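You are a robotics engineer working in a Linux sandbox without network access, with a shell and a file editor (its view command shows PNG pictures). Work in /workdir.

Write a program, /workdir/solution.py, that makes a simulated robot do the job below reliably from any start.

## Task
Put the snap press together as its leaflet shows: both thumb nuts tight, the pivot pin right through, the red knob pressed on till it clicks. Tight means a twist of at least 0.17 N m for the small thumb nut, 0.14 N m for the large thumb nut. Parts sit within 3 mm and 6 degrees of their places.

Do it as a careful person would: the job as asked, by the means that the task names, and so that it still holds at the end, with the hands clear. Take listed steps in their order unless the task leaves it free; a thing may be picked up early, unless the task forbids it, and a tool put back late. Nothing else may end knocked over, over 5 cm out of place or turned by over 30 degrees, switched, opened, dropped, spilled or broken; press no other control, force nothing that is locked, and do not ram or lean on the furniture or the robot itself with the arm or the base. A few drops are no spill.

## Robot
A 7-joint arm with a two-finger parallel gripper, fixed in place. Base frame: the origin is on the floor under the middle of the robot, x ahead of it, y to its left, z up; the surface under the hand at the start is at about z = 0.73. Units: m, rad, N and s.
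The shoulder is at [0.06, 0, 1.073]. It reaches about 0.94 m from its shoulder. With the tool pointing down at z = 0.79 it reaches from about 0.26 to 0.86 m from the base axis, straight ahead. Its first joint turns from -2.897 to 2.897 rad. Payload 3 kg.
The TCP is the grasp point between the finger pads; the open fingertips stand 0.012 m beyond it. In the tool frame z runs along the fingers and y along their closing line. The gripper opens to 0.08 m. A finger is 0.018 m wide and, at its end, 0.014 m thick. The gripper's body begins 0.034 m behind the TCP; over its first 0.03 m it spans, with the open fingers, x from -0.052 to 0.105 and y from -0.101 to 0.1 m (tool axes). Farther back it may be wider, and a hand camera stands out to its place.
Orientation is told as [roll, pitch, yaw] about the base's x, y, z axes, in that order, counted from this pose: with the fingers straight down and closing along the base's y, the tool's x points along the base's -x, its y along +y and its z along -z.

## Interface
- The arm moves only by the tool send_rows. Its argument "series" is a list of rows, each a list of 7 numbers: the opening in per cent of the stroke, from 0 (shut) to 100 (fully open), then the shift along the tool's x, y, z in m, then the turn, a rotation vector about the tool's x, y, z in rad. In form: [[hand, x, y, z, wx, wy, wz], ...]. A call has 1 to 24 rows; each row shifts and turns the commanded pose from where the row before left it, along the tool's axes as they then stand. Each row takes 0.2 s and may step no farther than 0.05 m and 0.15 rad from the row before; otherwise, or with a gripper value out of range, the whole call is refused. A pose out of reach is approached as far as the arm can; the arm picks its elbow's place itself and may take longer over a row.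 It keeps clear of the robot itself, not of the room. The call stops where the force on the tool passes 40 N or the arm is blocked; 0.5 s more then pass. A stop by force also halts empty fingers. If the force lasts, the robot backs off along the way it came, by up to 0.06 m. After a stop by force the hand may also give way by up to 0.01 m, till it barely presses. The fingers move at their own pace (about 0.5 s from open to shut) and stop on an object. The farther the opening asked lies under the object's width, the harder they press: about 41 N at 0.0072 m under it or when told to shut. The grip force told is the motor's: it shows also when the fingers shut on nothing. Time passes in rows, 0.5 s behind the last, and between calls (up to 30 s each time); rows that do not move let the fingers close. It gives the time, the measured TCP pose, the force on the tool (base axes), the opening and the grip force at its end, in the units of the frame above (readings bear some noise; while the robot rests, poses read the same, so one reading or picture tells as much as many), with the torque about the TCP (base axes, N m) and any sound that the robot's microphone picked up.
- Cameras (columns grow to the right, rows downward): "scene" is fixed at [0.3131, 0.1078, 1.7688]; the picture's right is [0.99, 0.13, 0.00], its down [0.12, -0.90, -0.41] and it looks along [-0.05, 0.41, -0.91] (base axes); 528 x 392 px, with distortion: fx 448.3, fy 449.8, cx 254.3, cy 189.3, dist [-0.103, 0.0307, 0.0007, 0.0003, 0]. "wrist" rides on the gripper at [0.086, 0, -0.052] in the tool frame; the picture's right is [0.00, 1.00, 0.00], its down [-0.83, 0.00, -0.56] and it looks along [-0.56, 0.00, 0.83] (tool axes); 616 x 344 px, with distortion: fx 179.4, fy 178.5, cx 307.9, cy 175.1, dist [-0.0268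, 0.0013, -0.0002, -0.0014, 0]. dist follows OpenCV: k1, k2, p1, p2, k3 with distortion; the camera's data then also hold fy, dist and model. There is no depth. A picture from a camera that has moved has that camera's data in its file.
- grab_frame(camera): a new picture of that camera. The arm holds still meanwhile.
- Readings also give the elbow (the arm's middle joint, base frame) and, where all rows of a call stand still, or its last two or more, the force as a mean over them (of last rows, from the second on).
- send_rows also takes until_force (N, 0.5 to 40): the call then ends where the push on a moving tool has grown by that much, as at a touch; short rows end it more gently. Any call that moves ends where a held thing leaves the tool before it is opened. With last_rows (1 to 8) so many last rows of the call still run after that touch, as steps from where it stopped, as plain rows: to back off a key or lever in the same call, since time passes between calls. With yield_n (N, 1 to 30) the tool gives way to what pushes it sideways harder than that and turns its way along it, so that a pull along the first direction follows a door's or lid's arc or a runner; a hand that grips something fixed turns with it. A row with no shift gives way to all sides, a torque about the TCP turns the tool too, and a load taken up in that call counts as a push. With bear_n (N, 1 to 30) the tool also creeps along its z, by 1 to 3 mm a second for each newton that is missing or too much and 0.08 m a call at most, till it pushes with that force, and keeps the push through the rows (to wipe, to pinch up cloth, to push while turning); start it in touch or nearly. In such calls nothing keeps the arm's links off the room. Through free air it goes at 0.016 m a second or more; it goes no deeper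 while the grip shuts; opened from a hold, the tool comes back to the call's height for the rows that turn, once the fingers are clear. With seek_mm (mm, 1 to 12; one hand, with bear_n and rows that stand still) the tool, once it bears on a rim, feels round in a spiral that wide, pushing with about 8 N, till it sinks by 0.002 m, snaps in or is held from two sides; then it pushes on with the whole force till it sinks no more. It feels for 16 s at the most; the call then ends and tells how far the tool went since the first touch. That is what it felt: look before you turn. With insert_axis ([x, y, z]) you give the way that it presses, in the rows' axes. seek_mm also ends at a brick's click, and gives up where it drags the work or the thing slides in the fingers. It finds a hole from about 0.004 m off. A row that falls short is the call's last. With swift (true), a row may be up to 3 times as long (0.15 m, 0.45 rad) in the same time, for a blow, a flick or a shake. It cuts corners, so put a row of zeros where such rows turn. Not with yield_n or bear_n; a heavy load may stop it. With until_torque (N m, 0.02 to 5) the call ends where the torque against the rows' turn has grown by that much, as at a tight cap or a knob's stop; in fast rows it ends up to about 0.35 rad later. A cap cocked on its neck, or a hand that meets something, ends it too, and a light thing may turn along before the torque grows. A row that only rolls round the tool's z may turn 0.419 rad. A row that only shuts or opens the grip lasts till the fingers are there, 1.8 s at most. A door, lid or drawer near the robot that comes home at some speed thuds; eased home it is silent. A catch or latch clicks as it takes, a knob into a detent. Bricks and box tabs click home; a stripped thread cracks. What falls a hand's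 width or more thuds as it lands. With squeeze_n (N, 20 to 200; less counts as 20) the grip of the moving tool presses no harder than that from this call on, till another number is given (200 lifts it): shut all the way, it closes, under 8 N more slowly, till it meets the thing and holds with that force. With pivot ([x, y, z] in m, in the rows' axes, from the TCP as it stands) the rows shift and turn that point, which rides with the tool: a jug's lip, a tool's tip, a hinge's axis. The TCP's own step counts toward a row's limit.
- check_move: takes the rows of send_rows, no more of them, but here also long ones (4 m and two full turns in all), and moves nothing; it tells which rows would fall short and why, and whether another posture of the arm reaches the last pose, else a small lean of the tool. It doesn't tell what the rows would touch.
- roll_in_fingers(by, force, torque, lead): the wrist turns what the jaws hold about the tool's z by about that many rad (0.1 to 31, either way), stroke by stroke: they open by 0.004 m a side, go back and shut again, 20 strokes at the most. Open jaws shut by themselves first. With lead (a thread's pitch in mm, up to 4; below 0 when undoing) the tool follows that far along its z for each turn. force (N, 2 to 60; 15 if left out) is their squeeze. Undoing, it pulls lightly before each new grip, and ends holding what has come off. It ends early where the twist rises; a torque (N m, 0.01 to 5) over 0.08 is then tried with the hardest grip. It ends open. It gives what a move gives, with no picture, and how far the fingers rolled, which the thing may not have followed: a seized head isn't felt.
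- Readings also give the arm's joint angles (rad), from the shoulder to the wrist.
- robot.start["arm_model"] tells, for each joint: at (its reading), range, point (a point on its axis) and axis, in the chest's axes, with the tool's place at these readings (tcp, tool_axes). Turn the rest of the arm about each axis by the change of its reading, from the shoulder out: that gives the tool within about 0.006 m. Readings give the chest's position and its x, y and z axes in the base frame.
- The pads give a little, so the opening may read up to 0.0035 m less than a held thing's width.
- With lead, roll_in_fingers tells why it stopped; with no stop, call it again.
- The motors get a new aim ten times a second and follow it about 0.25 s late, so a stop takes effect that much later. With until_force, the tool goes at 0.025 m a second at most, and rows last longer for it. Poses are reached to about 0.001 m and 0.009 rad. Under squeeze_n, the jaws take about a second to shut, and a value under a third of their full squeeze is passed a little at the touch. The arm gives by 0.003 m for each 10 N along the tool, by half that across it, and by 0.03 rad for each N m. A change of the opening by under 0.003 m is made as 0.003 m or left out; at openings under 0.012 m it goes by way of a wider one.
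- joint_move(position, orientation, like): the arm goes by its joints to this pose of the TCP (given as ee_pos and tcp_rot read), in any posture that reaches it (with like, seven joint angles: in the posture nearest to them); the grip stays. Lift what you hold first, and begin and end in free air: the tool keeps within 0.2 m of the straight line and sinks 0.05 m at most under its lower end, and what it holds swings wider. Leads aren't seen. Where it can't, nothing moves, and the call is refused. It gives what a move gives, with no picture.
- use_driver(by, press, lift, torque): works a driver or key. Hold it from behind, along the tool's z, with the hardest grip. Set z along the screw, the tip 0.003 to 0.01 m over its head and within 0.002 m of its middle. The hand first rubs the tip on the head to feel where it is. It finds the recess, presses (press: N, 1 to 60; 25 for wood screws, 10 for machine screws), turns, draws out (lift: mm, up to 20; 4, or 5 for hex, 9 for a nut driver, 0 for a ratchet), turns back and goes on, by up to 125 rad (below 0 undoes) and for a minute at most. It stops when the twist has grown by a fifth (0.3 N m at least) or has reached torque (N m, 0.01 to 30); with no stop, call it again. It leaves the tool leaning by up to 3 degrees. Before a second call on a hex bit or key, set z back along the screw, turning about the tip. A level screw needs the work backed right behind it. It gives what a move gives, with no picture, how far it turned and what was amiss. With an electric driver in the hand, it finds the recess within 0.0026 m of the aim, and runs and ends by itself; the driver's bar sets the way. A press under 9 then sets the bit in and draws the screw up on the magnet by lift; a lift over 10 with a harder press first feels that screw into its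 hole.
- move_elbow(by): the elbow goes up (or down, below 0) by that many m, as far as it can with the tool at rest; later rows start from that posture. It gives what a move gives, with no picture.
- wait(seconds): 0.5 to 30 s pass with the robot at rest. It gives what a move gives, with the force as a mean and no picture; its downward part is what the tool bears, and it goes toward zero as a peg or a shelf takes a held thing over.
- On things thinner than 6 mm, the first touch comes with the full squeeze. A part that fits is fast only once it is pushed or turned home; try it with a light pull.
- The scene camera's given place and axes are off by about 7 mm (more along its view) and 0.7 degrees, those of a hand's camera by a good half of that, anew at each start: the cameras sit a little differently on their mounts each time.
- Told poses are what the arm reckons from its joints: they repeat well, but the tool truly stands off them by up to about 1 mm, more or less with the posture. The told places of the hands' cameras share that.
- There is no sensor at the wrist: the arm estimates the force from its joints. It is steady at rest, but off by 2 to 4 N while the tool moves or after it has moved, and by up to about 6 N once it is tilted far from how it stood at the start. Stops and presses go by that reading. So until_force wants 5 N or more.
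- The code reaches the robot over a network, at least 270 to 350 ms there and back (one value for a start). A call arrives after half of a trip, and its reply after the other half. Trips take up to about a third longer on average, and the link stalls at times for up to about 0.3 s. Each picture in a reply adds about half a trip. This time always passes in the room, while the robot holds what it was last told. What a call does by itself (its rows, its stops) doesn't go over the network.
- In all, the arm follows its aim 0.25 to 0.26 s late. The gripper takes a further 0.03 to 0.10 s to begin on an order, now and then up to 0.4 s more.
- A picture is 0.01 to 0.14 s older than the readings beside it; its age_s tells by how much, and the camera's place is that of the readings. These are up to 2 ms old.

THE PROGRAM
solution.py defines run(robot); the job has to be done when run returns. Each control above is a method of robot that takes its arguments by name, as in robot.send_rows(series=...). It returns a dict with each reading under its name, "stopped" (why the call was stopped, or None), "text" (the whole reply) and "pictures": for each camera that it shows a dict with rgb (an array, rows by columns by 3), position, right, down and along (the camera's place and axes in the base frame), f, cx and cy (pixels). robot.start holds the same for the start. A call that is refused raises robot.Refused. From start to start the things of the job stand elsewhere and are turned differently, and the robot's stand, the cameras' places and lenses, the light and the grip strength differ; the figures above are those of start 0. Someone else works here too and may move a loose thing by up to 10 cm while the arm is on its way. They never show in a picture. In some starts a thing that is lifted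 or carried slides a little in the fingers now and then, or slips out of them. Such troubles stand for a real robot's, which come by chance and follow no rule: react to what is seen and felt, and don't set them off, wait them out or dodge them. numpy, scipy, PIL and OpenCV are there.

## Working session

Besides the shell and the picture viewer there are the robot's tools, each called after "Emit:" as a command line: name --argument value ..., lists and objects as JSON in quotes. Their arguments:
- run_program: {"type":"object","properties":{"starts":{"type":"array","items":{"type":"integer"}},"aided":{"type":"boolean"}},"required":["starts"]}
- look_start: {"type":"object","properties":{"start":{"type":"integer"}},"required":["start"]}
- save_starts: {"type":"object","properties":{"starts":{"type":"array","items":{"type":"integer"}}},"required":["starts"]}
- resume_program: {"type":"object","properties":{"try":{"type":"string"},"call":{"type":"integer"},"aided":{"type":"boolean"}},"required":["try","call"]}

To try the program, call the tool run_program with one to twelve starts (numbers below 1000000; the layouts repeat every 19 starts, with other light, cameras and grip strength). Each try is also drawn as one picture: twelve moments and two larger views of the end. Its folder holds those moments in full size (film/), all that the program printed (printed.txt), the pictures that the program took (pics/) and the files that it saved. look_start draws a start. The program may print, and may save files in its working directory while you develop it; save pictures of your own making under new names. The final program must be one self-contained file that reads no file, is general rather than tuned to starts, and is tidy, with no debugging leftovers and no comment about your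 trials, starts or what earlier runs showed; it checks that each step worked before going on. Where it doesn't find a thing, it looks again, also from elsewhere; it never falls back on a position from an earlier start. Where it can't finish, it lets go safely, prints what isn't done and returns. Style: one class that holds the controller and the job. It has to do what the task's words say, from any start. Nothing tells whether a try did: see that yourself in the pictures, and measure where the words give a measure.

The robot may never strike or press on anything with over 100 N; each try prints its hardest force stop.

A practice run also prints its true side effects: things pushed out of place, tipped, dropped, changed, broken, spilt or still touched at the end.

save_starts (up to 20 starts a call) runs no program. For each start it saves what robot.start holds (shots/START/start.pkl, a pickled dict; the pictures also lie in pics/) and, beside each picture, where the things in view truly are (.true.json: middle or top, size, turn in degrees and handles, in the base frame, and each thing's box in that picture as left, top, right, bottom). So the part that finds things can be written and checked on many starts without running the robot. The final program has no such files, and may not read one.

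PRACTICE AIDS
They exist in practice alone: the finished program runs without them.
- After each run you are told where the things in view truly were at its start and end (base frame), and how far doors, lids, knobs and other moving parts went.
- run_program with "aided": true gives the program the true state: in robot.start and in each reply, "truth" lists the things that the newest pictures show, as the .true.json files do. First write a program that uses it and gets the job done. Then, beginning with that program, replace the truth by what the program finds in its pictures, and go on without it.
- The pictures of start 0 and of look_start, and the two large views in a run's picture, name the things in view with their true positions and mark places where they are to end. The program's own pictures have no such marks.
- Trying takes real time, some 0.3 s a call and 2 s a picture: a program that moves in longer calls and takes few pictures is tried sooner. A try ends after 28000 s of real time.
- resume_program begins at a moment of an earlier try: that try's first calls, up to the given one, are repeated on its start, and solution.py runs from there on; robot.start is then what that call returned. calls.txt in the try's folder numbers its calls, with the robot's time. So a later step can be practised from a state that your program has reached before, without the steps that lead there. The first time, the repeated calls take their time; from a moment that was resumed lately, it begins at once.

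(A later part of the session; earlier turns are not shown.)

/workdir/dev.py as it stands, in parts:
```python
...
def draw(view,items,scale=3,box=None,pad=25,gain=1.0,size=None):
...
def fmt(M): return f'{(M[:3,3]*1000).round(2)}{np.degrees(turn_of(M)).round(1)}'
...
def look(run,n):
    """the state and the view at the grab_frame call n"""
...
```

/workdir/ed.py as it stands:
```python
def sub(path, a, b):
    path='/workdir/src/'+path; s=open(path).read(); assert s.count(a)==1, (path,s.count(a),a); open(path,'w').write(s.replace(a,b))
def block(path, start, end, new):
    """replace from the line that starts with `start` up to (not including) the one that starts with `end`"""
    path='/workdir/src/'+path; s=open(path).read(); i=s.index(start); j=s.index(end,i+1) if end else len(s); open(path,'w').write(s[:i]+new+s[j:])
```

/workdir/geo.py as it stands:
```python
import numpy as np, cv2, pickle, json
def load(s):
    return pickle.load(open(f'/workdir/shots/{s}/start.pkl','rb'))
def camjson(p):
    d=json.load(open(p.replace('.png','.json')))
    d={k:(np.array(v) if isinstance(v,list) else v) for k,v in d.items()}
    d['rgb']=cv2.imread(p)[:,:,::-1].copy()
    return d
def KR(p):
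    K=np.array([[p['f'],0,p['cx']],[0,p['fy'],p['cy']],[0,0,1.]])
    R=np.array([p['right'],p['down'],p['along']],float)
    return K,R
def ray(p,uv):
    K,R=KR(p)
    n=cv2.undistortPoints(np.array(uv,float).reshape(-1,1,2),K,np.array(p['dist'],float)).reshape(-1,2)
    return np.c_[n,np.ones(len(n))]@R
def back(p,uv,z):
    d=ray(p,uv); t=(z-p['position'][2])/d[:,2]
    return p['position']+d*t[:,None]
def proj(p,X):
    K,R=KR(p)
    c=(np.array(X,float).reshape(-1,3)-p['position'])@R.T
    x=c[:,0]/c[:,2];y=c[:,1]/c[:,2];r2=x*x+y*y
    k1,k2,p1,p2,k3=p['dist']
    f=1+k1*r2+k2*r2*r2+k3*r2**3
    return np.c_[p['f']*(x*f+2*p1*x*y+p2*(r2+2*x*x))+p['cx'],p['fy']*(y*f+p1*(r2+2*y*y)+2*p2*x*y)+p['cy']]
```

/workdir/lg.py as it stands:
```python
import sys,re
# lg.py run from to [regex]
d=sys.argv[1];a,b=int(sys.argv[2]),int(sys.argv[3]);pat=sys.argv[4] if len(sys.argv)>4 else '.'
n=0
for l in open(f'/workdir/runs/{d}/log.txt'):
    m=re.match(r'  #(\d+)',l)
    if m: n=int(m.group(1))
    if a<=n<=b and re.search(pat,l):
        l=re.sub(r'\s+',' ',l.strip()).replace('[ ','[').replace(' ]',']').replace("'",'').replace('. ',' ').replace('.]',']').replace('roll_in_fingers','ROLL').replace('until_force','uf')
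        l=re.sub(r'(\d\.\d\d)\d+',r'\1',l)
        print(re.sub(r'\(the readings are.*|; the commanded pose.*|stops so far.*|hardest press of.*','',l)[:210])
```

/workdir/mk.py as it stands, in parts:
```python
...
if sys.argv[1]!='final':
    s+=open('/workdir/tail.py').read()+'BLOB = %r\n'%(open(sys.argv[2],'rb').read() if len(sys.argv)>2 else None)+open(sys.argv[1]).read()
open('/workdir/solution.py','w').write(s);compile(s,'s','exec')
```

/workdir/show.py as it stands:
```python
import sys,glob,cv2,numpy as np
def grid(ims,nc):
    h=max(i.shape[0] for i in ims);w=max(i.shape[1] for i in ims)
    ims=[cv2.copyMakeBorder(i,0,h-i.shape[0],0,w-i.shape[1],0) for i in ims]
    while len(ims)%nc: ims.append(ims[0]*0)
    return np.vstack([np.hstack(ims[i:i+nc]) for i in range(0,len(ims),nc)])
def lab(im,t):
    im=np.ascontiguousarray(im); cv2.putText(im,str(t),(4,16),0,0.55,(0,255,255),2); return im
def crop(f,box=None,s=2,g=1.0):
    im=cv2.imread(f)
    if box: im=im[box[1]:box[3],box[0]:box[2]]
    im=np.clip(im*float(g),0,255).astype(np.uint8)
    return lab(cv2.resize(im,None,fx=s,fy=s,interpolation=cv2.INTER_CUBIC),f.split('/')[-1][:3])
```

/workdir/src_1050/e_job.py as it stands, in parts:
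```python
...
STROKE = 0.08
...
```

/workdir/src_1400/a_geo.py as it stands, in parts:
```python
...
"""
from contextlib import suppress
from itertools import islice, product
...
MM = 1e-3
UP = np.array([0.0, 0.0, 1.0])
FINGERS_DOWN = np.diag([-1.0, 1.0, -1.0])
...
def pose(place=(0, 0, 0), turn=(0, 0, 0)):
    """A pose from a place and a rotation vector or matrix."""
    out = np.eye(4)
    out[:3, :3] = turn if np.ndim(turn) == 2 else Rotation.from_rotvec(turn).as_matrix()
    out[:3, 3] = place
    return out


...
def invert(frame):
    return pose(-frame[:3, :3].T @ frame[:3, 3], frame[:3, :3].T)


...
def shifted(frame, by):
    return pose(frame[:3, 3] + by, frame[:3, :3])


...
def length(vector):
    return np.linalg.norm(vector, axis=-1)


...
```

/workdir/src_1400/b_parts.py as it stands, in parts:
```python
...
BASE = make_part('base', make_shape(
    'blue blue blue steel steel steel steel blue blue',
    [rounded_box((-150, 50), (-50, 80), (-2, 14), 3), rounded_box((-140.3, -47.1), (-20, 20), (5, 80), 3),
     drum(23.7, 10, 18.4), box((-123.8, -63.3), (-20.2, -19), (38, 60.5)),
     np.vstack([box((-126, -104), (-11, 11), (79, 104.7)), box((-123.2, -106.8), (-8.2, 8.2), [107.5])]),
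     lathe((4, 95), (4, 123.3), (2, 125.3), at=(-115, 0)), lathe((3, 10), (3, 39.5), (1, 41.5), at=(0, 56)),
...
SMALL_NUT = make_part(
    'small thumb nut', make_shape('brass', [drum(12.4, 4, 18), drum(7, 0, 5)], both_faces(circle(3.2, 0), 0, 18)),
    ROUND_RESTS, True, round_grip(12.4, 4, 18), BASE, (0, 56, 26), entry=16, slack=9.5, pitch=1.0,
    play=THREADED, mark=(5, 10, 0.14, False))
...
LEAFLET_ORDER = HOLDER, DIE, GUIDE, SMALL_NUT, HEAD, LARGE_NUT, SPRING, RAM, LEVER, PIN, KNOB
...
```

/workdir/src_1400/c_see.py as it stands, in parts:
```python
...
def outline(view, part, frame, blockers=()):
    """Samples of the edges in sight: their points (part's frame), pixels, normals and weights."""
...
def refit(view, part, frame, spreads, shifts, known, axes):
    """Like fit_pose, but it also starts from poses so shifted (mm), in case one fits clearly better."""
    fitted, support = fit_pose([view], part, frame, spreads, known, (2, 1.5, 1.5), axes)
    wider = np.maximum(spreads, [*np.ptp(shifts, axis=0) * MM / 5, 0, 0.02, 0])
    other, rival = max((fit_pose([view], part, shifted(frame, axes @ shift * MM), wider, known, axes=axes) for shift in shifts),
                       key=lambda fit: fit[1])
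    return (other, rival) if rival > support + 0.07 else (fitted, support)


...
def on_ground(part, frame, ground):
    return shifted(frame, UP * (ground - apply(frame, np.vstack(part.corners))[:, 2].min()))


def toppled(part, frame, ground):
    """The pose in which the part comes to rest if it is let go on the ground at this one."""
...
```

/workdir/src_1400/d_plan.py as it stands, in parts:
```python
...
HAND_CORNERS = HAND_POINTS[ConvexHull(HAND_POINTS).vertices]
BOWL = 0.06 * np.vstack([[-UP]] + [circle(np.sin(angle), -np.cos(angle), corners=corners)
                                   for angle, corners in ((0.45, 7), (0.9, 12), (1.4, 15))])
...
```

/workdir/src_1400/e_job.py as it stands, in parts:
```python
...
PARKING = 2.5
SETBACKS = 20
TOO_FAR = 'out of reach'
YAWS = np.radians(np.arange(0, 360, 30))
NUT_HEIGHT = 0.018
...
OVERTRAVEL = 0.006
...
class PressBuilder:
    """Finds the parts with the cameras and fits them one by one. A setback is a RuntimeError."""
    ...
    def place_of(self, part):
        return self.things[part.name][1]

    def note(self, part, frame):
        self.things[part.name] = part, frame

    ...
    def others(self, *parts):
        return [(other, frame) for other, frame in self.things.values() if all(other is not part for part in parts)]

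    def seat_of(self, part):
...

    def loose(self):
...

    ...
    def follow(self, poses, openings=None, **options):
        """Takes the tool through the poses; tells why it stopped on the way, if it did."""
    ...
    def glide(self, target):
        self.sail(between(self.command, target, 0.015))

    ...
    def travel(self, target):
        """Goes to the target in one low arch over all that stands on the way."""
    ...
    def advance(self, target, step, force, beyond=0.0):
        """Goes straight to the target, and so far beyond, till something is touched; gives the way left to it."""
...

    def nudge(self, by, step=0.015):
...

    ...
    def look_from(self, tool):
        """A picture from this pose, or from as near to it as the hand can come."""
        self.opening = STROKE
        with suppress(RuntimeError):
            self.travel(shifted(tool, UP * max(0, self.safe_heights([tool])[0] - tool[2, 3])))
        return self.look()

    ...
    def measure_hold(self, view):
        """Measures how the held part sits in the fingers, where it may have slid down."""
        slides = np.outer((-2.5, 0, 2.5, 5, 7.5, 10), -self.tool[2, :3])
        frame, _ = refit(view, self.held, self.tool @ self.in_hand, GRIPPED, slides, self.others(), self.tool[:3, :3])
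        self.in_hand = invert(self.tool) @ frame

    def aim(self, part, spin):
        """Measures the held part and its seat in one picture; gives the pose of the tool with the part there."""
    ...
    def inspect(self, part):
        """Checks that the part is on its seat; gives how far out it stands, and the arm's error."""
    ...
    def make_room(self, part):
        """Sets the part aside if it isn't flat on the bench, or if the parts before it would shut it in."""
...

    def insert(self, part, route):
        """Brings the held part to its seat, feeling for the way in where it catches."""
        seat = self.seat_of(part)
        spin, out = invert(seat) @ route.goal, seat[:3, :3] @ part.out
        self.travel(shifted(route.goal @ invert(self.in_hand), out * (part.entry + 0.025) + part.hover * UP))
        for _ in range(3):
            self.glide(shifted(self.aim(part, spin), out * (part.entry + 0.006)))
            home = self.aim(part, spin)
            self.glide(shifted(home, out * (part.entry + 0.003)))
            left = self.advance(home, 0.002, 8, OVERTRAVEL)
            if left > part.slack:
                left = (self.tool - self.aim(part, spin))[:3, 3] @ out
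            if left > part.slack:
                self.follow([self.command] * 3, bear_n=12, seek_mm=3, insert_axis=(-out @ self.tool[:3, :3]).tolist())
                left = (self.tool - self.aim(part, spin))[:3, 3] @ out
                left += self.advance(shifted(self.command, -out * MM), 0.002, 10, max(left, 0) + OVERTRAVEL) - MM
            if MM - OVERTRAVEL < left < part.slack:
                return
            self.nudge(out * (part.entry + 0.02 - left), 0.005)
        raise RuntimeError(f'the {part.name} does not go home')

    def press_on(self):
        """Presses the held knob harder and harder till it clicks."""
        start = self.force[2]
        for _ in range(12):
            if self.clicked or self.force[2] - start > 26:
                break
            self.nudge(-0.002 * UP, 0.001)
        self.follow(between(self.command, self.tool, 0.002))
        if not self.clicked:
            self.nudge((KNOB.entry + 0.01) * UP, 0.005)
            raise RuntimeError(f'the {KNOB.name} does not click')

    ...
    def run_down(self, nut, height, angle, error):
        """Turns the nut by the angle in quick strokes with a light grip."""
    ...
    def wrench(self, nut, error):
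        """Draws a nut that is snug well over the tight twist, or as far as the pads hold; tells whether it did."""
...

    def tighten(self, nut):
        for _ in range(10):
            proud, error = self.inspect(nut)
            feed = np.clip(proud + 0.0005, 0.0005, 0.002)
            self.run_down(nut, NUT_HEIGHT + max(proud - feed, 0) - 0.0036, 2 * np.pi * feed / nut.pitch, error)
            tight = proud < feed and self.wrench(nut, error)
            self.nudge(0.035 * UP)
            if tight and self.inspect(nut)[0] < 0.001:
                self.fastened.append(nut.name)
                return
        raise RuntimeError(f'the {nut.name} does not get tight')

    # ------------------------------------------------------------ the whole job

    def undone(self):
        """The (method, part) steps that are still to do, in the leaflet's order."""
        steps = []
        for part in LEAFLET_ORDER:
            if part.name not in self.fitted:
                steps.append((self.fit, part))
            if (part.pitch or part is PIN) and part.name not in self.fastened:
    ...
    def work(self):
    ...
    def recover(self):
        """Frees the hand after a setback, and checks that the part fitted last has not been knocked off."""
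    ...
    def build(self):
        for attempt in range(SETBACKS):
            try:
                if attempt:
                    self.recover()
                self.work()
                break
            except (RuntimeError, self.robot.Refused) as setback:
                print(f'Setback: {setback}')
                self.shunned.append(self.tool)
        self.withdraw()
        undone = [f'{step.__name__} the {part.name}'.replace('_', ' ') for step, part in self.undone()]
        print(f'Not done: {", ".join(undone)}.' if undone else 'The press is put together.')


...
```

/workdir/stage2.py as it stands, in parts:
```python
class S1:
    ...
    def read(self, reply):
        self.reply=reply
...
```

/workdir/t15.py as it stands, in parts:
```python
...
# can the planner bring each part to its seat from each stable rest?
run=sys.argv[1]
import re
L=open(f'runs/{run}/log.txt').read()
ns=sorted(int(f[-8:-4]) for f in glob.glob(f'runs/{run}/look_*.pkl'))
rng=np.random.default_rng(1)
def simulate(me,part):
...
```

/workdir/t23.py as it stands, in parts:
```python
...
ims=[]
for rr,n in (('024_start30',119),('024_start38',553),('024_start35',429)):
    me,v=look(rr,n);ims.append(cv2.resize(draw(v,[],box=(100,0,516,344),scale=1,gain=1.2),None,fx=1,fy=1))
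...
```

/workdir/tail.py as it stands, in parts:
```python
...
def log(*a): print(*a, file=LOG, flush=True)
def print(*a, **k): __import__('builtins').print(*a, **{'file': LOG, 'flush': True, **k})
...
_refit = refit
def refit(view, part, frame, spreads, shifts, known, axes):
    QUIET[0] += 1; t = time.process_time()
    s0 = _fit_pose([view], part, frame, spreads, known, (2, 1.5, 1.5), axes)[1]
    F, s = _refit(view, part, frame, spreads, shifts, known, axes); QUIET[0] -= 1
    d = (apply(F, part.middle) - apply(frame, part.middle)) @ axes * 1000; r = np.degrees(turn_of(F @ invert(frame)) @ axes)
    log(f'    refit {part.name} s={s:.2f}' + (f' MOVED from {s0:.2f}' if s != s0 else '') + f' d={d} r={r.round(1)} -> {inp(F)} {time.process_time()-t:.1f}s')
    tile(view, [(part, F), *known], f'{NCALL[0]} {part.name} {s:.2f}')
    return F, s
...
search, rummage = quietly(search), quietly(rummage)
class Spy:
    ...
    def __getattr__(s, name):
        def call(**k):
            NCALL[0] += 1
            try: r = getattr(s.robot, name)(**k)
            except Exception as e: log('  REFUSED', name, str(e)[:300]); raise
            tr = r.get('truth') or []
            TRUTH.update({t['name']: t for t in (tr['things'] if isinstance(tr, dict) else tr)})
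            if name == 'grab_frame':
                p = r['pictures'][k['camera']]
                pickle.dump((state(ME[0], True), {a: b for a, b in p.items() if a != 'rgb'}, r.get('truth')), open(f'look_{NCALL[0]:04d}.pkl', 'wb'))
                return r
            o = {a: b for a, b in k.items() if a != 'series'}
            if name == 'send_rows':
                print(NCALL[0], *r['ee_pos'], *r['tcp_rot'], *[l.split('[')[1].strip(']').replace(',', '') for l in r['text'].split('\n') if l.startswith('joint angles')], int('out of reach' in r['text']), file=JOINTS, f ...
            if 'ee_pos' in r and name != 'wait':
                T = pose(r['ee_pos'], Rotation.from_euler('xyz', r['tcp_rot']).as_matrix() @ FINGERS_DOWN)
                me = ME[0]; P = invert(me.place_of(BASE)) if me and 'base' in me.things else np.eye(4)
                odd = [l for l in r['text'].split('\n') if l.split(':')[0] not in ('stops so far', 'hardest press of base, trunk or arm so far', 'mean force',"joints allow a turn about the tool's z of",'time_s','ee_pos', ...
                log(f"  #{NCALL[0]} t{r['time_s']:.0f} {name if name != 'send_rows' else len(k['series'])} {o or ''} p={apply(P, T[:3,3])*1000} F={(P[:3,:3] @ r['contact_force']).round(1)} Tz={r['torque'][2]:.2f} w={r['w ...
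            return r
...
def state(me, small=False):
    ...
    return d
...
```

```bash
cd /workdir && cat > t30.py <<'E'
exec(open('dev.py').read())
me,v=look('024_start30',130)
F=me.place_of(SMALL_NUT)
im=draw(v,[(SMALL_NUT,F)],box=(0,0,616,344),scale=1.6,gain=1.3)
print(len(outline(v,SMALL_NUT,F,me.others(SMALL_NUT))[0]),len(outline(v,SMALL_NUT,F)[0]))
for n,(p,f) in me.things.items(): print(n,fmt(invert(me.place_of(BASE))@f))
cv2.imwrite('v/a.png',im)
E
python3 t30.py; grep -h -A3 'check_ends\|ENDS' runs/024_start3[0-68]/log.txt | grep -v '^--' | head -5; python3 lg.py 024_start30 135 160 'fit|ENDS|#' | head -24 | cut -c1-150
```

```text
106 106
base [0. 0. 0.][0. 0. 0.]
leaflet [-3.65 -3.04  0.01][-0.  -0.   2.6]
press head [-220.28  -20.5    -0.53][  0.   -0.  -57.9]
large thumb nut [ -10.4  -112.53   -0.55][ 0. -0. 45.]
palm knob [  38.51 -241.11   -0.56][ 0. -0. 45.]
press lever [345.58 -94.4   -0.39][   0.     0.  -178.9]
pivot pin [181.   -31.06  29.56][-78.   63.2  78. ]
pin stand [181.01 -31.05  -0.46][ 0. -0. 12.]
press ram [167.93 103.96  -0.32][ 0. -0. 45.]
return spring [  77.14 -113.82   -0.49][ 0. -0. 45.]
die holder [ 0.44  0.53 14.02][ -0.    0.  -89.8]
lower die [ 0.18  0.91 22.48][  0.    0.  120.3]
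hem guide [ 0.22 55.75 13.75][ 0.  -0.   0.3]
small thumb nut [-83.19 -80.64  -0.45][ 0. -0. 45.]
 !! check_ends small thumb nut the way is blocked: stopped in row 13: the force on the tool passed its limit at 40 N (the readings are from after the stop); the commanded pose is now the measured one
 !! fit small thumb nut the way is blocked: stopped in row 13: the force on the tool passed its limit at 40 N (the readings are from after the stop); the commanded pose is now the measured one
 !! work  the way is blocked: stopped in row 13: the force on the tool passed its limit at 40 N (the readings are from after the stop); the commanded pose is now the measured one
Setback: the way is blocked: stopped in row 13: the force on the tool passed its limit at 40 N (the readings are from after the stop); the commanded pose is now the measured one
 !! check_ends small thumb nut the way is blocked: stopped in row 12: the force on the tool passed its limit at 40 N (the readings are from after the stop); the commanded pose is now the measured one
#137 t294 19 p=[-82.93 -80.75 138.29] F=[2.3 -1.1 -1.8] Tz=0.03 w=79.8/0 
#140 t301 19 p=[-82.86 -80.68 139.19] F=[1.1 -1.2 -1.5] Tz=-0.03 w=79.8/0 
== fit small thumb nut state 142
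#143 t326 24 p=[-150.17 -101.56 54.97] F=[0.2 -2.3 -0.3] Tz=0.06 w=34.7/0 
#144 t327 1 p=[-150.17 -101.7 54.87] F=[0.2 -2.2 -0.3] Tz=0.04 w=34.7/0 
fit small thumb nut s=0.72 d(tool)=[0.25 0.56 0.04] r=[0 -0 -0.5] -> [-147.85 -113.18 12.02][-77.9 63.2 77.9]
#147 t330 1 p=[-150.38 -102.33 40.77] F=[2.5 -1.7 0.7] Tz=0.06 w=34.7/0 
#148 t332 7 {uf: 7} p=[-150.79 -102.04 15.27] F=[1.9 -0.5 1.2] Tz=-0.08 w=34.7/0 
fit small thumb nut s=0.69 d(tool)=[-0.01 -0.03 -0.03] r=[-0 0.3 0.3] -> [-147.88 -113.17 12.09][-78 63.6 77.5]
#151 t336 3 p=[-150.79 -102.18 15.27] F=[1.3 -0.6 1.1] Tz=-0.09 w=23.7/42 
#152 t337 3 p=[-149.95 -102.19 44.57] F=[1.1 -2.1 -2.7] Tz=-0.03 w=23.7/42 
#153 t341 13 p=[-242.27 -179.57 44.22] F=[1.3 -0.8 -2.1] Tz=0.05 w=23.7/42 
refit small thumb nut s=0.58 MOVED from 0.49 d=[-0.06 0.07 -0.14] r=[0 1.8 -0] -> [-231.44 -182.47 41.58][-120.9 16.1 117.4] 0.1s
#156 t345 6 {uf: 7} p=[-241.84 -179.71 20.52] F=[0.8 0.4 -0.1] Tz=-0.08 w=23.7/42 
#157 t348 12 {uf: 6} p=[-241.98 -179.28 15.02] F=[1.1 -0.8 1.2] Tz=-0.09 w=23.7/42 stopped in row 8: TOUCH 
#158 t349 3 p=[-241.98 -179.28 14.92] F=[1 -0.8 1] Tz=-0.09 w=33.6/0 
#159 t351 3 p=[-241.92 -179.65 49.72] F=[2.1 -2.1 -2.1] Tz=-0.08 w=33.6/0 
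#160 t356 11 p=[-248.28 -177.81 56.82] F=[0.2 1.8 -0.4] Tz=-0.14 w=33.6/0 
fit small thumb nut s=0.87 d(tool)=[0.04 0.51 0.02] r=[0 0 -0] -> [-231.26 -182.71 11.82][-119.5 15.5 119.3]
```

View /workdir/v/a.png

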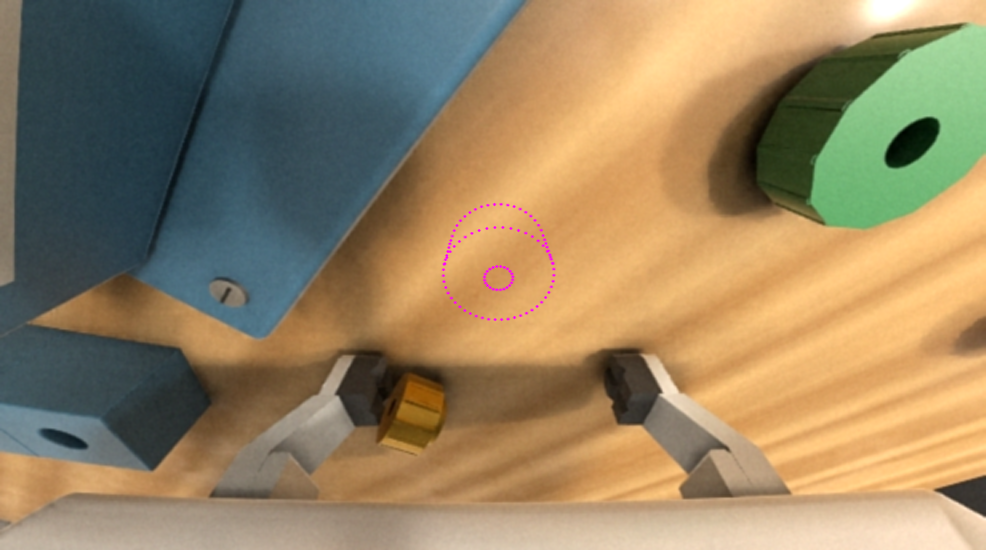

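```bash
cd /workdir && cat > t31.py <<'E'
exec(open('dev.py').read())
for run,n in (('024_start31',185),('024_start32',143),('024_start34',164),('024_start38',178),('024_start37',0)):
    L=open(f'runs/{run}/log.txt').read().split('\n')
    if not n:
        ns=[int(l.split()[0][1:]) for l in L if l.startswith('  #') and 'passed its limit' in l];print(ns[:10]);n=ns[0]
    J={int(l.split()[0]):np.array(l.split()[1:],float) for l in open(f'runs/{run}/joints.txt')}
    k=max(int(f[-8:-4]) for f in glob.glob(f'runs/{run}/look_*.pkl') if int(f[-8:-4])<n)
    st=pickle.load(open(f'runs/{run}/look_{k:04d}.pkl','rb'))[0];P=st['things']['base']
    print(run)
    for m in range(k+1,n+1):
        if m in J:
            T=invert(P)@pose(J[m][:3],Rotation.from_euler('xyz',J[m][3:6]).as_matrix()@FINGERS_DOWN)
            l=[x for x in L if x.startswith(f'  #{m} ')][0]
            print('  ',m,(T[:3,3]*1000).round(1),'cam dir',np.degrees(np.arctan2(T[1,0],T[0,0])).round(0),'lean',(T[:2,2]*57.3).round(2),'q',J[m][6:13].round(2),l[l.index('F='):][:62])
E
python3 t31.py
```

```text
024_start31
   182 [-1.2 56.  64. ] cam dir 29.0 lean [ 0.04 -0.11] q [-0.11  0.76  0.01  1.69 -0.02  0.7  -2.16] F=[ 0.9  1.  -0. ] Tz=0.02 w=35.1/0  
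   183 [-0.9 56.  51.9] cam dir 29.0 lean [ 0.07 -0.16] q [-0.11  0.79  0.02  1.68 -0.02  0.68 -2.16] F=[-1.2 -0.2  0.7] Tz=0.11 w=35.1/0  
   184 [-0.8 56.  52.1] cam dir 9.0 lean [-0.01 -0.01] q [-0.06  0.79 -0.04  1.68  0.05  0.68 -1.85] F=[ 0.5  2.8 -0.8] Tz=0.04 w=24.1/19  
   185 [-0.9 56.5 51.9] cam dir -132.0 lean [ 0.19 -0.04] q [ 0.35  0.88 -0.51  1.65  0.57  0.76  0.31] F=[-1.   1.6 -0.2] Tz=-0.13 w=34.8/0 stopped in row 10: the fo
024_start32
   141 [-0.7 55.6 63.7] cam dir 25.0 lean [0.03 0.03] q [ 0.35  1.04  0.48  1.28 -0.52  0.94 -1.87] F=[-1.4  0.8  1.4] Tz=-0.03 w=34.7/0  
   142 [-0.4 56.3 52.2] cam dir 25.0 lean [0.03 0.03] q [ 0.36  1.06  0.48  1.27 -0.52  0.93 -1.87] F=[-2.5  0.7  2.2] Tz=0.14 w=34.7/0  
   143 [-1.8 56.  52.2] cam dir -50.0 lean [0.21 0.02] q [ 0.5   1.01  0.26  1.28 -0.29  0.88 -0.65] F=[-0.3  0.8  0.3] Tz=0.05 w=34.7/0 stopped in row 18: the for
024_start34
   161 [-0.6 56.1 64.4] cam dir 36.0 lean [-0.    0.07] q [ 0.77  0.98  0.17  1.3  -0.18  0.88 -2.01] F=[-0.6 -0.1  0.7] Tz=0.16 w=34.5/0  
   162 [-0.2 56.  52.3] cam dir 36.0 lean [-0.    0.07] q [ 0.77  1.    0.17  1.28 -0.18  0.87 -2.01] F=[-0.5 -0.1  2. ] Tz=0.04 w=34.5/0  
   163 [-0.7 55.7 52.3] cam dir 16.0 lean [ 0.05 -0.09] q [ 0.82  1.    0.09  1.28 -0.1   0.87 -1.7 ] F=[-0.6  0.4 -0.2] Tz=-0.14 w=24.3/17  
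   164 [-0.2 55.1 53.3] cam dir -121.0 lean [-0.11 -0.33] q [ 1.11  1.02 -0.31  1.28  0.34  0.9   0.48] F=[-1.7 -6.1  2. ] Tz=0.09 w=23.5/20 stopped in row 9: the for
024_start38
   176 [-1.2 56.5 64.8] cam dir 36.0 lean [-0.06  0.11] q [ 0.53  1.05  0.52  1.28 -0.55  0.95 -1.84] F=[-0.8 -0.2  0.7] Tz=-0.07 w=35.0/0  
   177 [-1.1 56.  52.4] cam dir 36.0 lean [-0.15  0.05] q [ 0.54  1.08  0.51  1.27 -0.56  0.94 -1.84] F=[-0.8 -0.3  0.4] Tz=-0.10 w=35.0/0  
   178 [-0.6 55.7 55. ] cam dir -121.0 lean [-0.04  0.16] q [ 0.85  0.98  0.05  1.3  -0.05  0.86  0.66] F=[ 0.1 -6.4  5.5] Tz=-0.08 w=23.5/18 stopped in row 11: the f
[149]
024_start37
   146 [-0.6 55.9 64.4] cam dir 33.0 lean [-0.07  0.17] q [ 0.55  1.    0.38  1.31 -0.4   0.9  -1.91] F=[-0.6  2.2 -0.9] Tz=0.14 w=34.7/0  
   147 [-0.7 55.7 52. ] cam dir 33.0 lean [-0.04  0.12] q [ 0.55  1.02  0.37  1.3  -0.41  0.89 -1.9 ] F=[ 0.6  1.1 -1.5] Tz=-0.05 w=34.7/0  
   148 [-0.5 55.8 52.2] cam dir 12.0 lean [-0.15 -0.01] q [ 0.58  1.01  0.33  1.3  -0.36  0.88 -1.58] F=[-1.1  2.1 -0.7] Tz=-0.07 w=24.1/20  
   149 [-0.3 56.2 53.6] cam dir -118.0 lean [-0.26 -0.02] q [ 0.88  0.98 -0.08  1.31  0.09  0.86  0.48] F=[ 1.1 -0.8  1.6] Tz=0.15 w=23.8/18 stopped in row 8: the for
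```

```bash
cd /workdir && python3 lg.py 024_start35 30 62 | cut -c1-170 | head -50; sed -n 1,3p runs/024_start35/calls.txt | cut -c1-200; grep -n '^41\b' runs/024_start35/calls.txt | cut -c1-400
```

```text
#30 t67 13 {uf: 7} p=[472.4 553.2 828.4] F=[-1.3 -1 1.4] Tz=-0.07 w=11.8/0
advance -> 0.4
#31 t70 20 {uf: 6} p=[472.6 553 822.4] F=[-1.3 -0.2 3.1] Tz=-0.16 w=11.8/0 stopped in row 14: TOUCH
advance -> 0.4
#32 t72 5 p=[472.5 552.9 891.5] F=[-0.9 -1.3 0] Tz=-0.09 w=11.8/0
bundle 0.86 [0 -0 -0 0.8 -0.7 0.1 1.1 -0.2 -0.2 -3.9 5 -1.9]
fit leaflet s=0.50 d(tool)=[-5.94 -5.87 -0.02] r=[0 0 -0.1] -> [-65.46 5.98 0][0 0 0.1]
fit leaflet s=0.52 d(tool)=[0.88 -5.89 -0] r=[0 0 -0.1] -> [-28.65 6.03 -0][0 0 0.1]
fit leaflet s=0.52 d(tool)=[4.5 -5.95 0.01] r=[0 0 -0.1] -> [5.08 6.13 -0][0 0 0.1]
fit leaflet s=0.55 d(tool)=[-4.91 -5.98 -0.02] r=[0 0 -0.1] -> [25.46 6.07 0][0 0 0.1]
fit leaflet s=0.60 d(tool)=[5.8 -6.02 0.01] r=[0 -0 -0.2] -> [66.55 6.26 -0][0 0 0.2]
fit leaflet s=0.54 d(tool)=[-2.44 -6.11 -0.01] r=[0 -0 -0.1] -> [88.08 6.25 0][0 0 0.1]
fit leaflet s=0.52 d(tool)=[2.08 -6.14 0] r=[0 0 -0.1] -> [122.29 6.21 -0][0 0 0.1]
fit leaflet s=0.52 d(tool)=[5.29 -6.07 0.01] r=[-0 0 0.1] -> [154.96 6.01 -0.01][-0 -0 -0.1]
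search press head 2.39 [-273.56 -174.76 -0.15][-0 0.1 8.1] 0.8s
search hem guide 2.75 [-240.94 -86.24 -0.03][-0.1 -0 -153] 0.7s
search large thumb nut 2.89 [-22.69 -191.24 -0.57][-0 0.1 45] 0.3s
search palm knob 2.70 [150.35 -113.03 -0.57][-0 0.1 45] 0.3s
search press lever 2.66 [119.13 121.72 -0.8][-0 0 1.8] 0.9s
search die holder 2.78 [-198.72 -190.74 0.05][-0 0.1 45] 0.4s
search pivot pin 2.45 [208.11 44.55 29.32][-72.4 67.3 72.4] 1.8s
search small thumb nut 2.84 [-40.54 -126.41 -0.45][-0 0.1 45] 0.4s
search lower die 2.44 [57.62 -70.26 -0.56][-0 0.1 45] 0.4s
search press ram 2.24 [-87.2 97.2 -0.54][-0 0.1 45] 0.5s
search return spring 2.45 [104.31 66.26 -0.53][-0 0.1 45] 0.4s
== fit die holder state 32
plan die holder: cost 0.46 w36 hold [1.01 0.27 20.92] goal [0 0 14][0 0 -15] lean 5 heading 90 (0.4s)
#33 t91 17 p=[-199.34 -189.33 61.75] F=[-0.1 -1.6 0.8] Tz=-0.31 w=45.8/0
fit die holder s=0.90 d(tool)=[-0.3 -0.09 -0.01] r=[0 -0 -0] -> [-198.94 -190.96 0.09][-0 0.1 45]
colour 0.83
track die holder
#36 t94 2 p=[-198.93 -189.9 46.15] F=[0.4 -0.8 1] Tz=-0.06 w=45.8/0
#37 t96 7 {uf: 7} p=[-199.09 -189.78 20.25] F=[0.5 -1.9 1.4] Tz=-0.33 w=45.8/0
advance -> -0.8
fit die holder s=0.80 d(tool)=[0.12 -0.05 -0.32] r=[0 -0 -0] -> [-198.91 -190.8 0.39][-0 0.1 45]
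colour 0.78
track die holder
#40 t99 1 {uf: 7} p=[-198.73 -190.42 20.85] F=[0.7 -1.4 0.1] Tz=-0.21 w=45.8/0
advance -> 0.6
#41 t100 3 p=[-198.38 -190.49 21.05] F=[1 -1.1 1.1] Tz=-0.21 w=44.1/0 stopped in row 1: the force on the tool passed its limit at 40 N 
!! fit die holder the die holder is not gripped as meant
!! work the die holder is not gripped as meant
Setback: the die holder is not gripped as meant
== recover state 41
#42 t102 3 p=[-198.31 -190.42 21.05] F=[1 -1 0.6] Tz=-0.22 w=54.6/0 
#43 t104 4 p=[-199.05 -190.31 71.45] F=[-0.1 -1.1 -0.3] Tz=-0.07 w=54.6/0 
== find die holder state 43
#44 t110 24 p=[-198.31 -189.42 130.65] F=[0.4 -0.8 0.7] Tz=-0.14 w=80.0/0 
#45 t111 5 p=[-198.51 -189.34 138.45] F=[0.2 -0.8 0] Tz=-0.14 w=80.0/0 
#48 t118 19 p=[-198.23 -189.34 138.65] F=[-1.1 -1.1 -0.4] Tz=-0.17 w=80.0/0 
1 0.2 s grab_frame
2 5.2 s send_rows
3 6.4 s wait
41:41 100.3 s send_rows
```

```bash
cd /workdir && cp -r src src_1640 && cat > p1.py <<'E'
exec(open('ed.py').read())
sub('c_see.py','''def refit(view, part, frame, spreads, shifts, known, axes):
    """Like fit_pose, but it also starts from poses so shifted (mm), in case one fits clearly better."""''',
'''def refit(view, part, frame, spreads, shifts, known, axes, tip=0.0):
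    """Like fit_pose, but it also starts from poses so shifted (mm), free to tip so much, in case one fits clearly better."""''')
sub('c_see.py','MM / 5, 0, 0.02, 0])','MM / 5, 0, tip, 0])')
sub('e_job.py','self.others(), self.tool[:3, :3])\n        self.in_hand','self.others(), self.tool[:3, :3], 0.02)\n        self.in_hand')
sub('e_job.py','''        self.opening = STROKE
        self.travel(poses.tools[np.argmin(poses.costs + peered.costs)])
''','''        self.opening, close = STROKE, poses.tools[np.argmin(poses.costs + peered.costs)]
        self.travel(shifted(close, 0.04 * UP))
        self.advance(close, 0.004, 7)
''')
block('e_job.py','    def insert(self','    def press_on','''    def push_on(self, part, spin, out):
        """Measures anew how far out of its seat the held part stands, and pushes it on; gives the way left."""
        left = (self.tool - self.aim(part, spin))[:3, 3] @ out
        return left - MM + self.advance(shifted(self.command, -out * MM), 0.002, 10, max(left, 0) + OVERTRAVEL)

    def insert(self, part, route):
        """Brings the held part to its seat, feeling for the way in where it catches."""
        seat = self.seat_of(part)
        spin, out = invert(seat) @ route.goal, seat[:3, :3] @ part.out
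        self.travel(shifted(route.goal @ invert(self.in_hand), out * (part.entry + 0.025) + part.hover * UP))
        for _ in range(3):
            self.glide(shifted(self.aim(part, spin), out * (part.entry + 0.006)))
            home = self.aim(part, spin)
            self.glide(shifted(home, out * (part.entry + 0.003)))
            left = self.advance(home, 0.002, 8, OVERTRAVEL)
            if left > part.slack:
                left = self.push_on(part, spin, out)
            if left > part.slack:
                self.follow([self.command] * 3, bear_n=12, seek_mm=3, insert_axis=(-out @ self.tool[:3, :3]).tolist())
                left = self.push_on(part, spin, out)
            if MM - OVERTRAVEL < left < part.slack:
                return
            self.nudge(out * (part.entry + 0.02 - left), 0.005)
        raise RuntimeError(f'the {part.name} does not go home')

''')
block('e_job.py','    def tighten(self','    # ------------------------------------------------------------ the whole job','''    def tighten(self, nut):
        """Runs the nut down till it is seen to be on its seat, or all but so and to sink no more, and draws it tight."""
        before = np.inf
        for _ in range(10):
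            proud, error = self.inspect(nut)
            stalled, before = before - 0.0003 < proud < 0.003, proud
            feed = np.clip(proud + 0.0005, 0.0005, 0.002)
            self.run_down(nut, NUT_HEIGHT + max(proud - feed, 0) - 0.0028, 2 * np.pi * feed / nut.pitch, error)
            tight = (proud < feed or stalled) and self.wrench(nut, error)
            self.nudge(0.035 * UP)
            if tight and self.inspect(nut)[0] < (0.003 if stalled else 0.001):
                self.fastened.append(nut.name)
                return
        raise RuntimeError(f'the {nut.name} does not get tight')

''')
sub('e_job.py','''        for attempt in range(SETBACKS):
            try:
                if attempt:
                    self.recover()
                self.work()
                break
            except (RuntimeError, self.robot.Refused) as setback:
                print(f'Setback: {setback}')
''','''        setbacks = Counter()
        while sum(setbacks.values()) < SETBACKS and max(setbacks.values(), default=0) < SAME_SETBACKS:
            try:
                if setbacks:
                    self.recover()
                self.work()
                break
            except (RuntimeError, self.robot.Refused) as setback:
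                print(f'Setback: {setback}')
                setbacks[str(setback)] += 1
''')
sub('e_job.py','SETBACKS = 20\n','SETBACKS, SAME_SETBACKS = 24, 6\n')
sub('a_geo.py','from contextlib','from collections import Counter\nfrom contextlib')
E
cat ed.py; python3 p1.py; sed -i 's/^def refit(view, part, frame, spreads, shifts, known, axes):/def refit(view, part, frame, spreads, shifts, known, axes, tip=0.0):/; s/_refit(view, part, frame, spreads, shifts, known, axes);/_refit(view, part, frame, spreads, shifts, known, axes, tip);/' tail.py
python3 - <<'E'
s=open('/workdir/tail.py').read()
s=s.replace("            tr = r.get('truth') or []\n","            if r.get('time_s', 0) > 3200: raise SystemExit('time cap')\n            tr = r.get('truth') or []\n")
open('/workdir/tail.py','w').write(s)
E
cat > t32.py <<'E'
__name__='x';exec(open('t15.py').read().replace("run=sys.argv[1]","run='024_start29'"))
radius=float(sys.argv[1]);BOWL=BOWL/length(BOWL[0])*radius
best={}
for d in sorted(glob.glob('runs/0[12]*_start*')):
    if not os.path.exists(d+'/log.txt'): continue
    L=open(d+'/log.txt').read();m=re.search(r'== (fit|park|roll_over) .* state (\d+)',L)
    if m and int(m.group(2))<60 and os.path.exists(f'{d}/state_{int(m.group(2)):04d}.pkl'): best[int(d.split('start')[1])%19]=(d[5:],int(m.group(2)))
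for s,(run,n) in sorted(best.items()):
    if len(sys.argv)>2 and s%2!=int(sys.argv[2]): continue
    me=PressBuilder.__new__(PressBuilder);vars(me).update(vars(state(run,n)));me.shunned=[];me.strayed=set()
    out=[]
    def park(p,r): out.append(f'ROOM {p.name.split()[-1]} {r.cost:.1f}');me.note(p,toppled(p,on_ground(p,r.goal,me.ground),me.ground))
    me.park=park
    if len(me.things)<14: print(s,run,'missing',14-len(me.things));continue
    for p in me.loose(): me.make_room(p)
    for p in LEAFLET_ORDER:
        t=simulate(me,p);c=t.split('direct ')[-1].split()[0]
        out.append(p.name.split()[-1][:3]+':'+(c if t.startswith('direct') else '['+t+']'))
        me.note(p,me.seat_of(p));me.fitted.append(p.name)
    print(s,run,' '.join(out),flush=True)
E
(python3 t32.py 0.06 > v/b60.txt &  python3 t32.py 0.08 > v/b80.txt; wait); cat v/b60.txt; echo; cat v/b80.txt
```

```text
def sub(path, a, b):
    path='/workdir/src/'+path; s=open(path).read(); assert s.count(a)==1, (path,s.count(a),a); open(path,'w').write(s.replace(a,b))
def block(path, start, end, new):
    """replace from the line that starts with `start` up to (not including) the one that starts with `end`"""
    path='/workdir/src/'+path; s=open(path).read(); i=s.index(start); j=s.index(end,i+1) if end else len(s); open(path,'w').write(s[:i]+new+s[j:])
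0 024_start38 ROOM ram 8.1 ROOM knob 0.8 hol:0.4 die:0.5 gui:1.1 nut:0.2 hea:0.0 nut:0.8 spr:0.1 ram:5.7 lev:0.3 pin:2.2 kno:0.4
1 021_start1 hol:0.3 die:1.1 gui:2.9 nut:0.4 hea:0.6 nut:0.5 spr:0.0 ram:0.2 lev:0.3 pin:2.1 kno:0.4
2 021_start2 ROOM pin 2.3 hol:0.5 die:1.5 gui:1.6 nut:0.7 hea:0.0 nut:1.7 spr:0.4 ram:0.2 lev:0.1 pin:2.4 kno:0.5
3 022_start3 hol:0.3 die:0.5 gui:2.4 nut:1.0 hea:5.1 nut:0.7 spr:2.1 ram:0.2 lev:0.1 pin:2.2 kno:0.1
4 017_start23 hol:0.6 die:4.1 gui:2.6 nut:0.8 hea:0.0 nut:0.5 spr:0.5 ram:0.2 lev:0.2 pin:2.2 kno:0.8
5 021_start5 hol:0.5 die:0.8 gui:3.1 nut:0.5 hea:0.3 nut:0.6 spr:0.2 ram:0.2 lev:0.2 pin:2.2 kno:0.4
6 021_start6 hol:0.8 die:0.6 gui:3.4 nut:0.7 hea:0.4 nut:0.5 spr:0.1 ram:0.3 lev:0.1 pin:2.2 kno:0.8
7 021_start7 hol:0.6 die:1.0 gui:1.0 nut:0.5 hea:0.9 nut:0.5 spr:0.2 ram:0.2 lev:0.6 pin:2.1 kno:0.2
8 022_start8 ROOM pin 1.7 hol:0.9 die:0.5 gui:2.9 nut:0.2 hea:0.1 nut:0.5 spr:0.0 ram:0.2 lev:0.1 pin:2.1 kno:0.1
9 021_start9 hol:1.2 die:1.2 gui:1.5 nut:0.6 hea:0.0 nut:0.7 spr:1.5 ram:0.3 lev:2.1 pin:2.2 kno:0.8
10 024_start29 ROOM knob 0.3 hol:0.4 die:0.8 gui:1.0 nut:0.5 hea:0.1 nut:0.6 spr:0.9 ram:0.2 lev:0.1 pin:2.4 kno:0.2
11 024_start30 hol:0.6 die:0.9 gui:1.0 nut:0.5 hea:0.0 nut:0.5 spr:0.1 ram:0.5 lev:0.0 pin:2.1 kno:0.4
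12 024_start31 ROOM knob 0.7 hol:0.6 die:0.9 gui:1.1 nut:0.3 hea:0.0 nut:0.6 spr:0.4 ram:0.2 lev:0.1 pin:2.2 kno:0.3
13 024_start32 hol:1.8 die:0.7 gui:1.7 nut:0.6 hea:0.0 nut:0.5 spr:0.3 ram:1.5 lev:0.0 pin:2.1 kno:0.1
14 024_start33 hol:0.6 die:0.7 gui:2.8 nut:0.8 hea:0.0 nut:0.4 spr:3.1 ram:0.2 lev:0.1 pin:2.5 kno:0.1
15 024_start34 hol:0.5 die:1.7 gui:1.3 nut:0.5 hea:0.2 nut:0.5 spr:0.0 ram:0.2 lev:0.0 pin:2.1 kno:0.2
16 024_start35 hol:0.5 die:0.5 gui:4.0 nut:0.8 hea:0.0 nut:0.5 spr:0.0 ram:0.3 lev:[FETCH 9.0 w39 (30,30); direct 0.1 (5,3) 7s] pin:2.4 kno:0.1
17 024_start36 ROOM lever 1.7 hol:[park die holde 2.0 (15,15) tip0 z1.0; direct 0.5 (5,5) 6s] die:0.5 gui:2.4 nut:0.7 hea:0.1 nut:0.4 spr:0.0 ram:0.2 lev:0.1 pin:6.1 kno:0.1
18 024_start37 hol:0.6 die:0.7 gui:1.4 nut:0.7 hea:0.0 nut:0.4 spr:0.1 ram:0.2 lev:0.1 pin:2.1 kno:0.5

0 024_start38 ROOM ram 8.6 ROOM knob 0.8 hol:0.4 die:0.5 gui:1.1 nut:0.2 hea:0.0 nut:0.8 spr:0.1 ram:5.7 lev:0.3 pin:2.2 kno:0.4
1 021_start1 hol:0.3 die:1.1 gui:2.9 nut:0.4 hea:0.6 nut:0.5 spr:0.0 ram:0.2 lev:0.3 pin:2.1 kno:0.4
2 021_start2 ROOM pin 2.3 hol:0.5 die:1.5 gui:1.6 nut:0.7 hea:0.0 nut:1.7 spr:0.4 ram:0.2 lev:0.1 pin:2.4 kno:0.5
3 022_start3 hol:0.3 die:0.5 gui:2.4 nut:1.0 hea:5.1 nut:0.7 spr:2.1 ram:0.2 lev:0.1 pin:2.2 kno:0.1
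4 017_start23 hol:0.6 die:4.1 gui:2.6 nut:0.8 hea:0.0 nut:0.5 spr:0.7 ram:0.2 lev:0.2 pin:2.2 kno:0.8
5 021_start5 hol:0.5 die:0.8 gui:3.1 nut:0.5 hea:0.3 nut:0.6 spr:0.2 ram:0.2 lev:0.2 pin:2.2 kno:0.4
6 021_start6 hol:0.8 die:0.6 gui:3.4 nut:0.7 hea:0.4 nut:0.5 spr:0.1 ram:0.3 lev:0.1 pin:2.2 kno:2.1
7 021_start7 hol:0.6 die:1.0 gui:1.0 nut:0.5 hea:0.9 nut:0.5 spr:0.2 ram:0.2 lev:0.6 pin:2.1 kno:0.2
8 022_start8 ROOM pin 1.7 hol:0.9 die:0.5 gui:2.9 nut:0.2 hea:0.1 nut:0.5 spr:0.0 ram:0.2 lev:0.1 pin:2.1 kno:0.1
9 021_start9 hol:1.2 die:1.2 gui:1.5 nut:0.6 hea:0.0 nut:0.7 spr:1.5 ram:0.3 lev:2.1 pin:2.2 kno:0.8
10 024_start29 ROOM knob 0.3 hol:0.4 die:0.8 gui:1.0 nut:0.5 hea:0.1 nut:0.6 spr:1.5 ram:0.2 lev:0.1 pin:2.4 kno:0.2
11 024_start30 hol:0.6 die:0.9 gui:1.0 nut:0.5 hea:0.0 nut:0.5 spr:0.1 ram:0.5 lev:0.0 pin:2.1 kno:0.4
12 024_start31 ROOM knob 0.7 hol:0.6 die:0.9 gui:1.1 nut:0.3 hea:0.0 nut:0.6 spr:0.4 ram:0.2 lev:0.1 pin:2.2 kno:0.3
13 024_start32 hol:1.8 die:0.7 gui:1.7 nut:0.6 hea:0.0 nut:0.5 spr:0.3 ram:1.5 lev:0.0 pin:2.1 kno:0.1
14 024_start33 ROOM spring 1.8 hol:0.6 die:0.7 gui:2.8 nut:0.8 hea:0.0 nut:0.4 spr:0.1 ram:0.2 lev:0.1 pin:2.5 kno:0.1
15 024_start34 hol:0.5 die:1.7 gui:1.3 nut:0.5 hea:0.2 nut:0.5 spr:0.0 ram:0.2 lev:0.0 pin:2.1 kno:0.2
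16 024_start35 hol:0.5 die:0.5 gui:4.0 nut:0.8 hea:0.0 nut:0.5 spr:0.0 ram:0.3 lev:[FETCH 9.0 w39 (30,30); direct 0.1 (5,3) 6s] pin:2.4 kno:0.1
17 024_start36 ROOM lever 1.7 hol:[park die holde 2.0 (15,15) tip0 z1.0; direct 0.5 (5,5) 5s] die:0.5 gui:2.4 nut:0.7 hea:0.1 nut:0.4 spr:0.0 ram:0.2 lev:0.1 pin:6.1 kno:0.1
18 024_start37 hol:0.6 die:0.7 gui:1.4 nut:0.7 hea:0.0 nut:0.4 spr:0.1 ram:0.2 lev:0.1 pin:2.1 kno:0.5
```

```bash
cd /workdir && sed -i 's/^BOWL = 0.06 \*/BOWL = 0.08 */' src/d_plan.py && grep -n '^== ' runs/024_start35/log.txt | sed -n '12,30p' | cut -c1-80; n=$(grep -m1 '^== fetch' runs/024_start35/log.txt | awk '{print $NF}'); python3 lg.py 024_start35 $n $((n+50)) 'lever|w=0.0|/[1-4][0-9] ' | cut -c1-190 | head -40
```

```text
386:== find large thumb nut state 282
393:== fit large thumb nut state 291
432:== tighten large thumb nut state 319
513:== fit return spring state 379
545:== fit press ram state 400
578:== fit press lever state 422
584:== fetch press lever state 422
600:== recover  state 430
603:== find press lever state 432
611:== fit press lever state 442
617:== fetch press lever state 442
639:== find press lever state 459
680:== fit pivot pin state 492
689:== recover  state 495
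698:== find pivot pin state 502
705:== find palm knob state 511
713:== fit pivot pin state 521
747:== push_through pivot pin state 544
753:== fit palm knob state 548
fit press lever s=0.77 d(tool)=[-0.12 -0.1 -0.06] r=[0 -0 -0] -> [118.98 121.65 -0.81][-0 0 1.8]
track press lever
fit press lever s=0.71 d(tool)=[-0.13 0.01 -0.17] r=[-0.1 0 0.1] -> [118.89 121.69 -0.73][-0 0 1.7]
track press lever
#430 t973 3 p=[260.8 127.64 21.6] F=[-0.8 -0.9 1.8] Tz=-0.01 w=0.0/20 
!! fetch press lever the press lever is not gripped as meant
!! fit press lever the press lever is not gripped as meant
!! work the press lever is not gripped as meant
Setback: the press lever is not gripped as meant
#431 t974 3 p=[260.73 127.57 21.5] F=[-0.9 -1.1 1.6] Tz=-0.01 w=0.0/21 
#432 t976 4 p=[261.75 127.61 71.59] F=[-0.5 -1.6 -0.1] Tz=-0.02 w=0.0/21 
== find press lever state 432
search press lever 2.33 [105.83 60.71 -0.75][-0 0 18.7] 4.7s
rummage press lever 1.96 [245.97 113.17 -2.09][-3.5 18.4 -160.5] 10.2s
== fit press lever state 442
plan press lever: cost 50.36 w14 hold [60.26 -0 18.43] goal [-59.73 -0.2 146.9][0 1.7 -0.2] lean 17 heading -90 (0.1s)
parking press lever: cost 50.43 w14 hold [60.26 -0 18.43] goal [-167 -233.07 -0.21][0 0.1 135] lean 15 heading -315 (1.5s)
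plan press lever pivot pin: cost 50.36 w14 hold [60.26 -0 18.43] goal [-59.73 -0.2 146.9][0 1.7 -0.2] lean 17 heading -90 (0.1s)
parking press lever pivot pin: cost 50.43 w14 hold [60.26 -0 18.43] goal [-167 -233.07 -0.21][0 0.1 135] lean 15 heading -315 (1.5s)
parking press lever: cost 50.43 w14 hold [60.26 -0 18.43] goal [-167 -233.07 -0.21][0 0.1 135] lean 15 heading -315 (1.5s)
== fetch press lever state 442
fit press lever s=0.87 d(tool)=[0.19 -0.04 -0.23] r=[0 -0 0.1] -> [105.98 60.78 -0.52][-0 0 18.6]
track press lever
fit press lever s=0.86 d(tool)=[-0.02 0.37 -0.38] r=[0 -0 0] -> [105.76 60.53 -0.14][-0 0 18.6]
track press lever
#450 t1035 3 p=[135.88 71 14.92] F=[0.1 -2.5 1.7] Tz=-0.21 w=13.9/27 
#451 t1036 3 p=[135.34 70.74 44.12] F=[-0.4 -1.7 -3.6] Tz=-0.10 w=13.9/27 
#452 t1042 24 p=[-217.42 -128.09 49.41] F=[0.6 0.1 -2.4] Tz=-0.05 w=13.9/27 
#453 t1043 3 p=[-234.4 -137.84 44.63] F=[0.9 -0.6 -2.7] Tz=-0.12 w=13.9/27 
refit press lever s=0.19 d=[-0.01 -0.01 0.13] r=[-0 -0 0] -> [-244.19 -108.11 29.6][-0 0.1 -71.6] 0.3s
#456 t1047 6 {uf: 7} p=[-234.27 -138.14 20.93] F=[-0.5 -1.3 -3] Tz=-0.05 w=13.9/27 
#457 t1050 12 {uf: 6} p=[-235.19 -138.36 15.43] F=[0.8 -1.3 -3.1] Tz=-0.10 w=13.9/27 stopped in row 8: TOUCH 
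== find press lever state 459
search press lever 2.65 [-216.66 -106.39 -0.36][-0 -0 -120.3] 1.9s
rummage press lever 2.32 [-216.75 -106.31 -0.21][-0.1 0.7 -120.4] 10.2s
plan press lever: cost 0.07 w14 hold [57.33 -0 17.63] goal [-59.73 -0.2 146.9][0 1.7 -0.2] lean 3 heading -270 (0.1s)
fit press lever s=0.95 d(tool)=[-0.11 -0.02 -0.13] r=[0 0 0] -> [-216.59 -106.3 -0.26][-0.1 -0 -120.3]
track press lever
```

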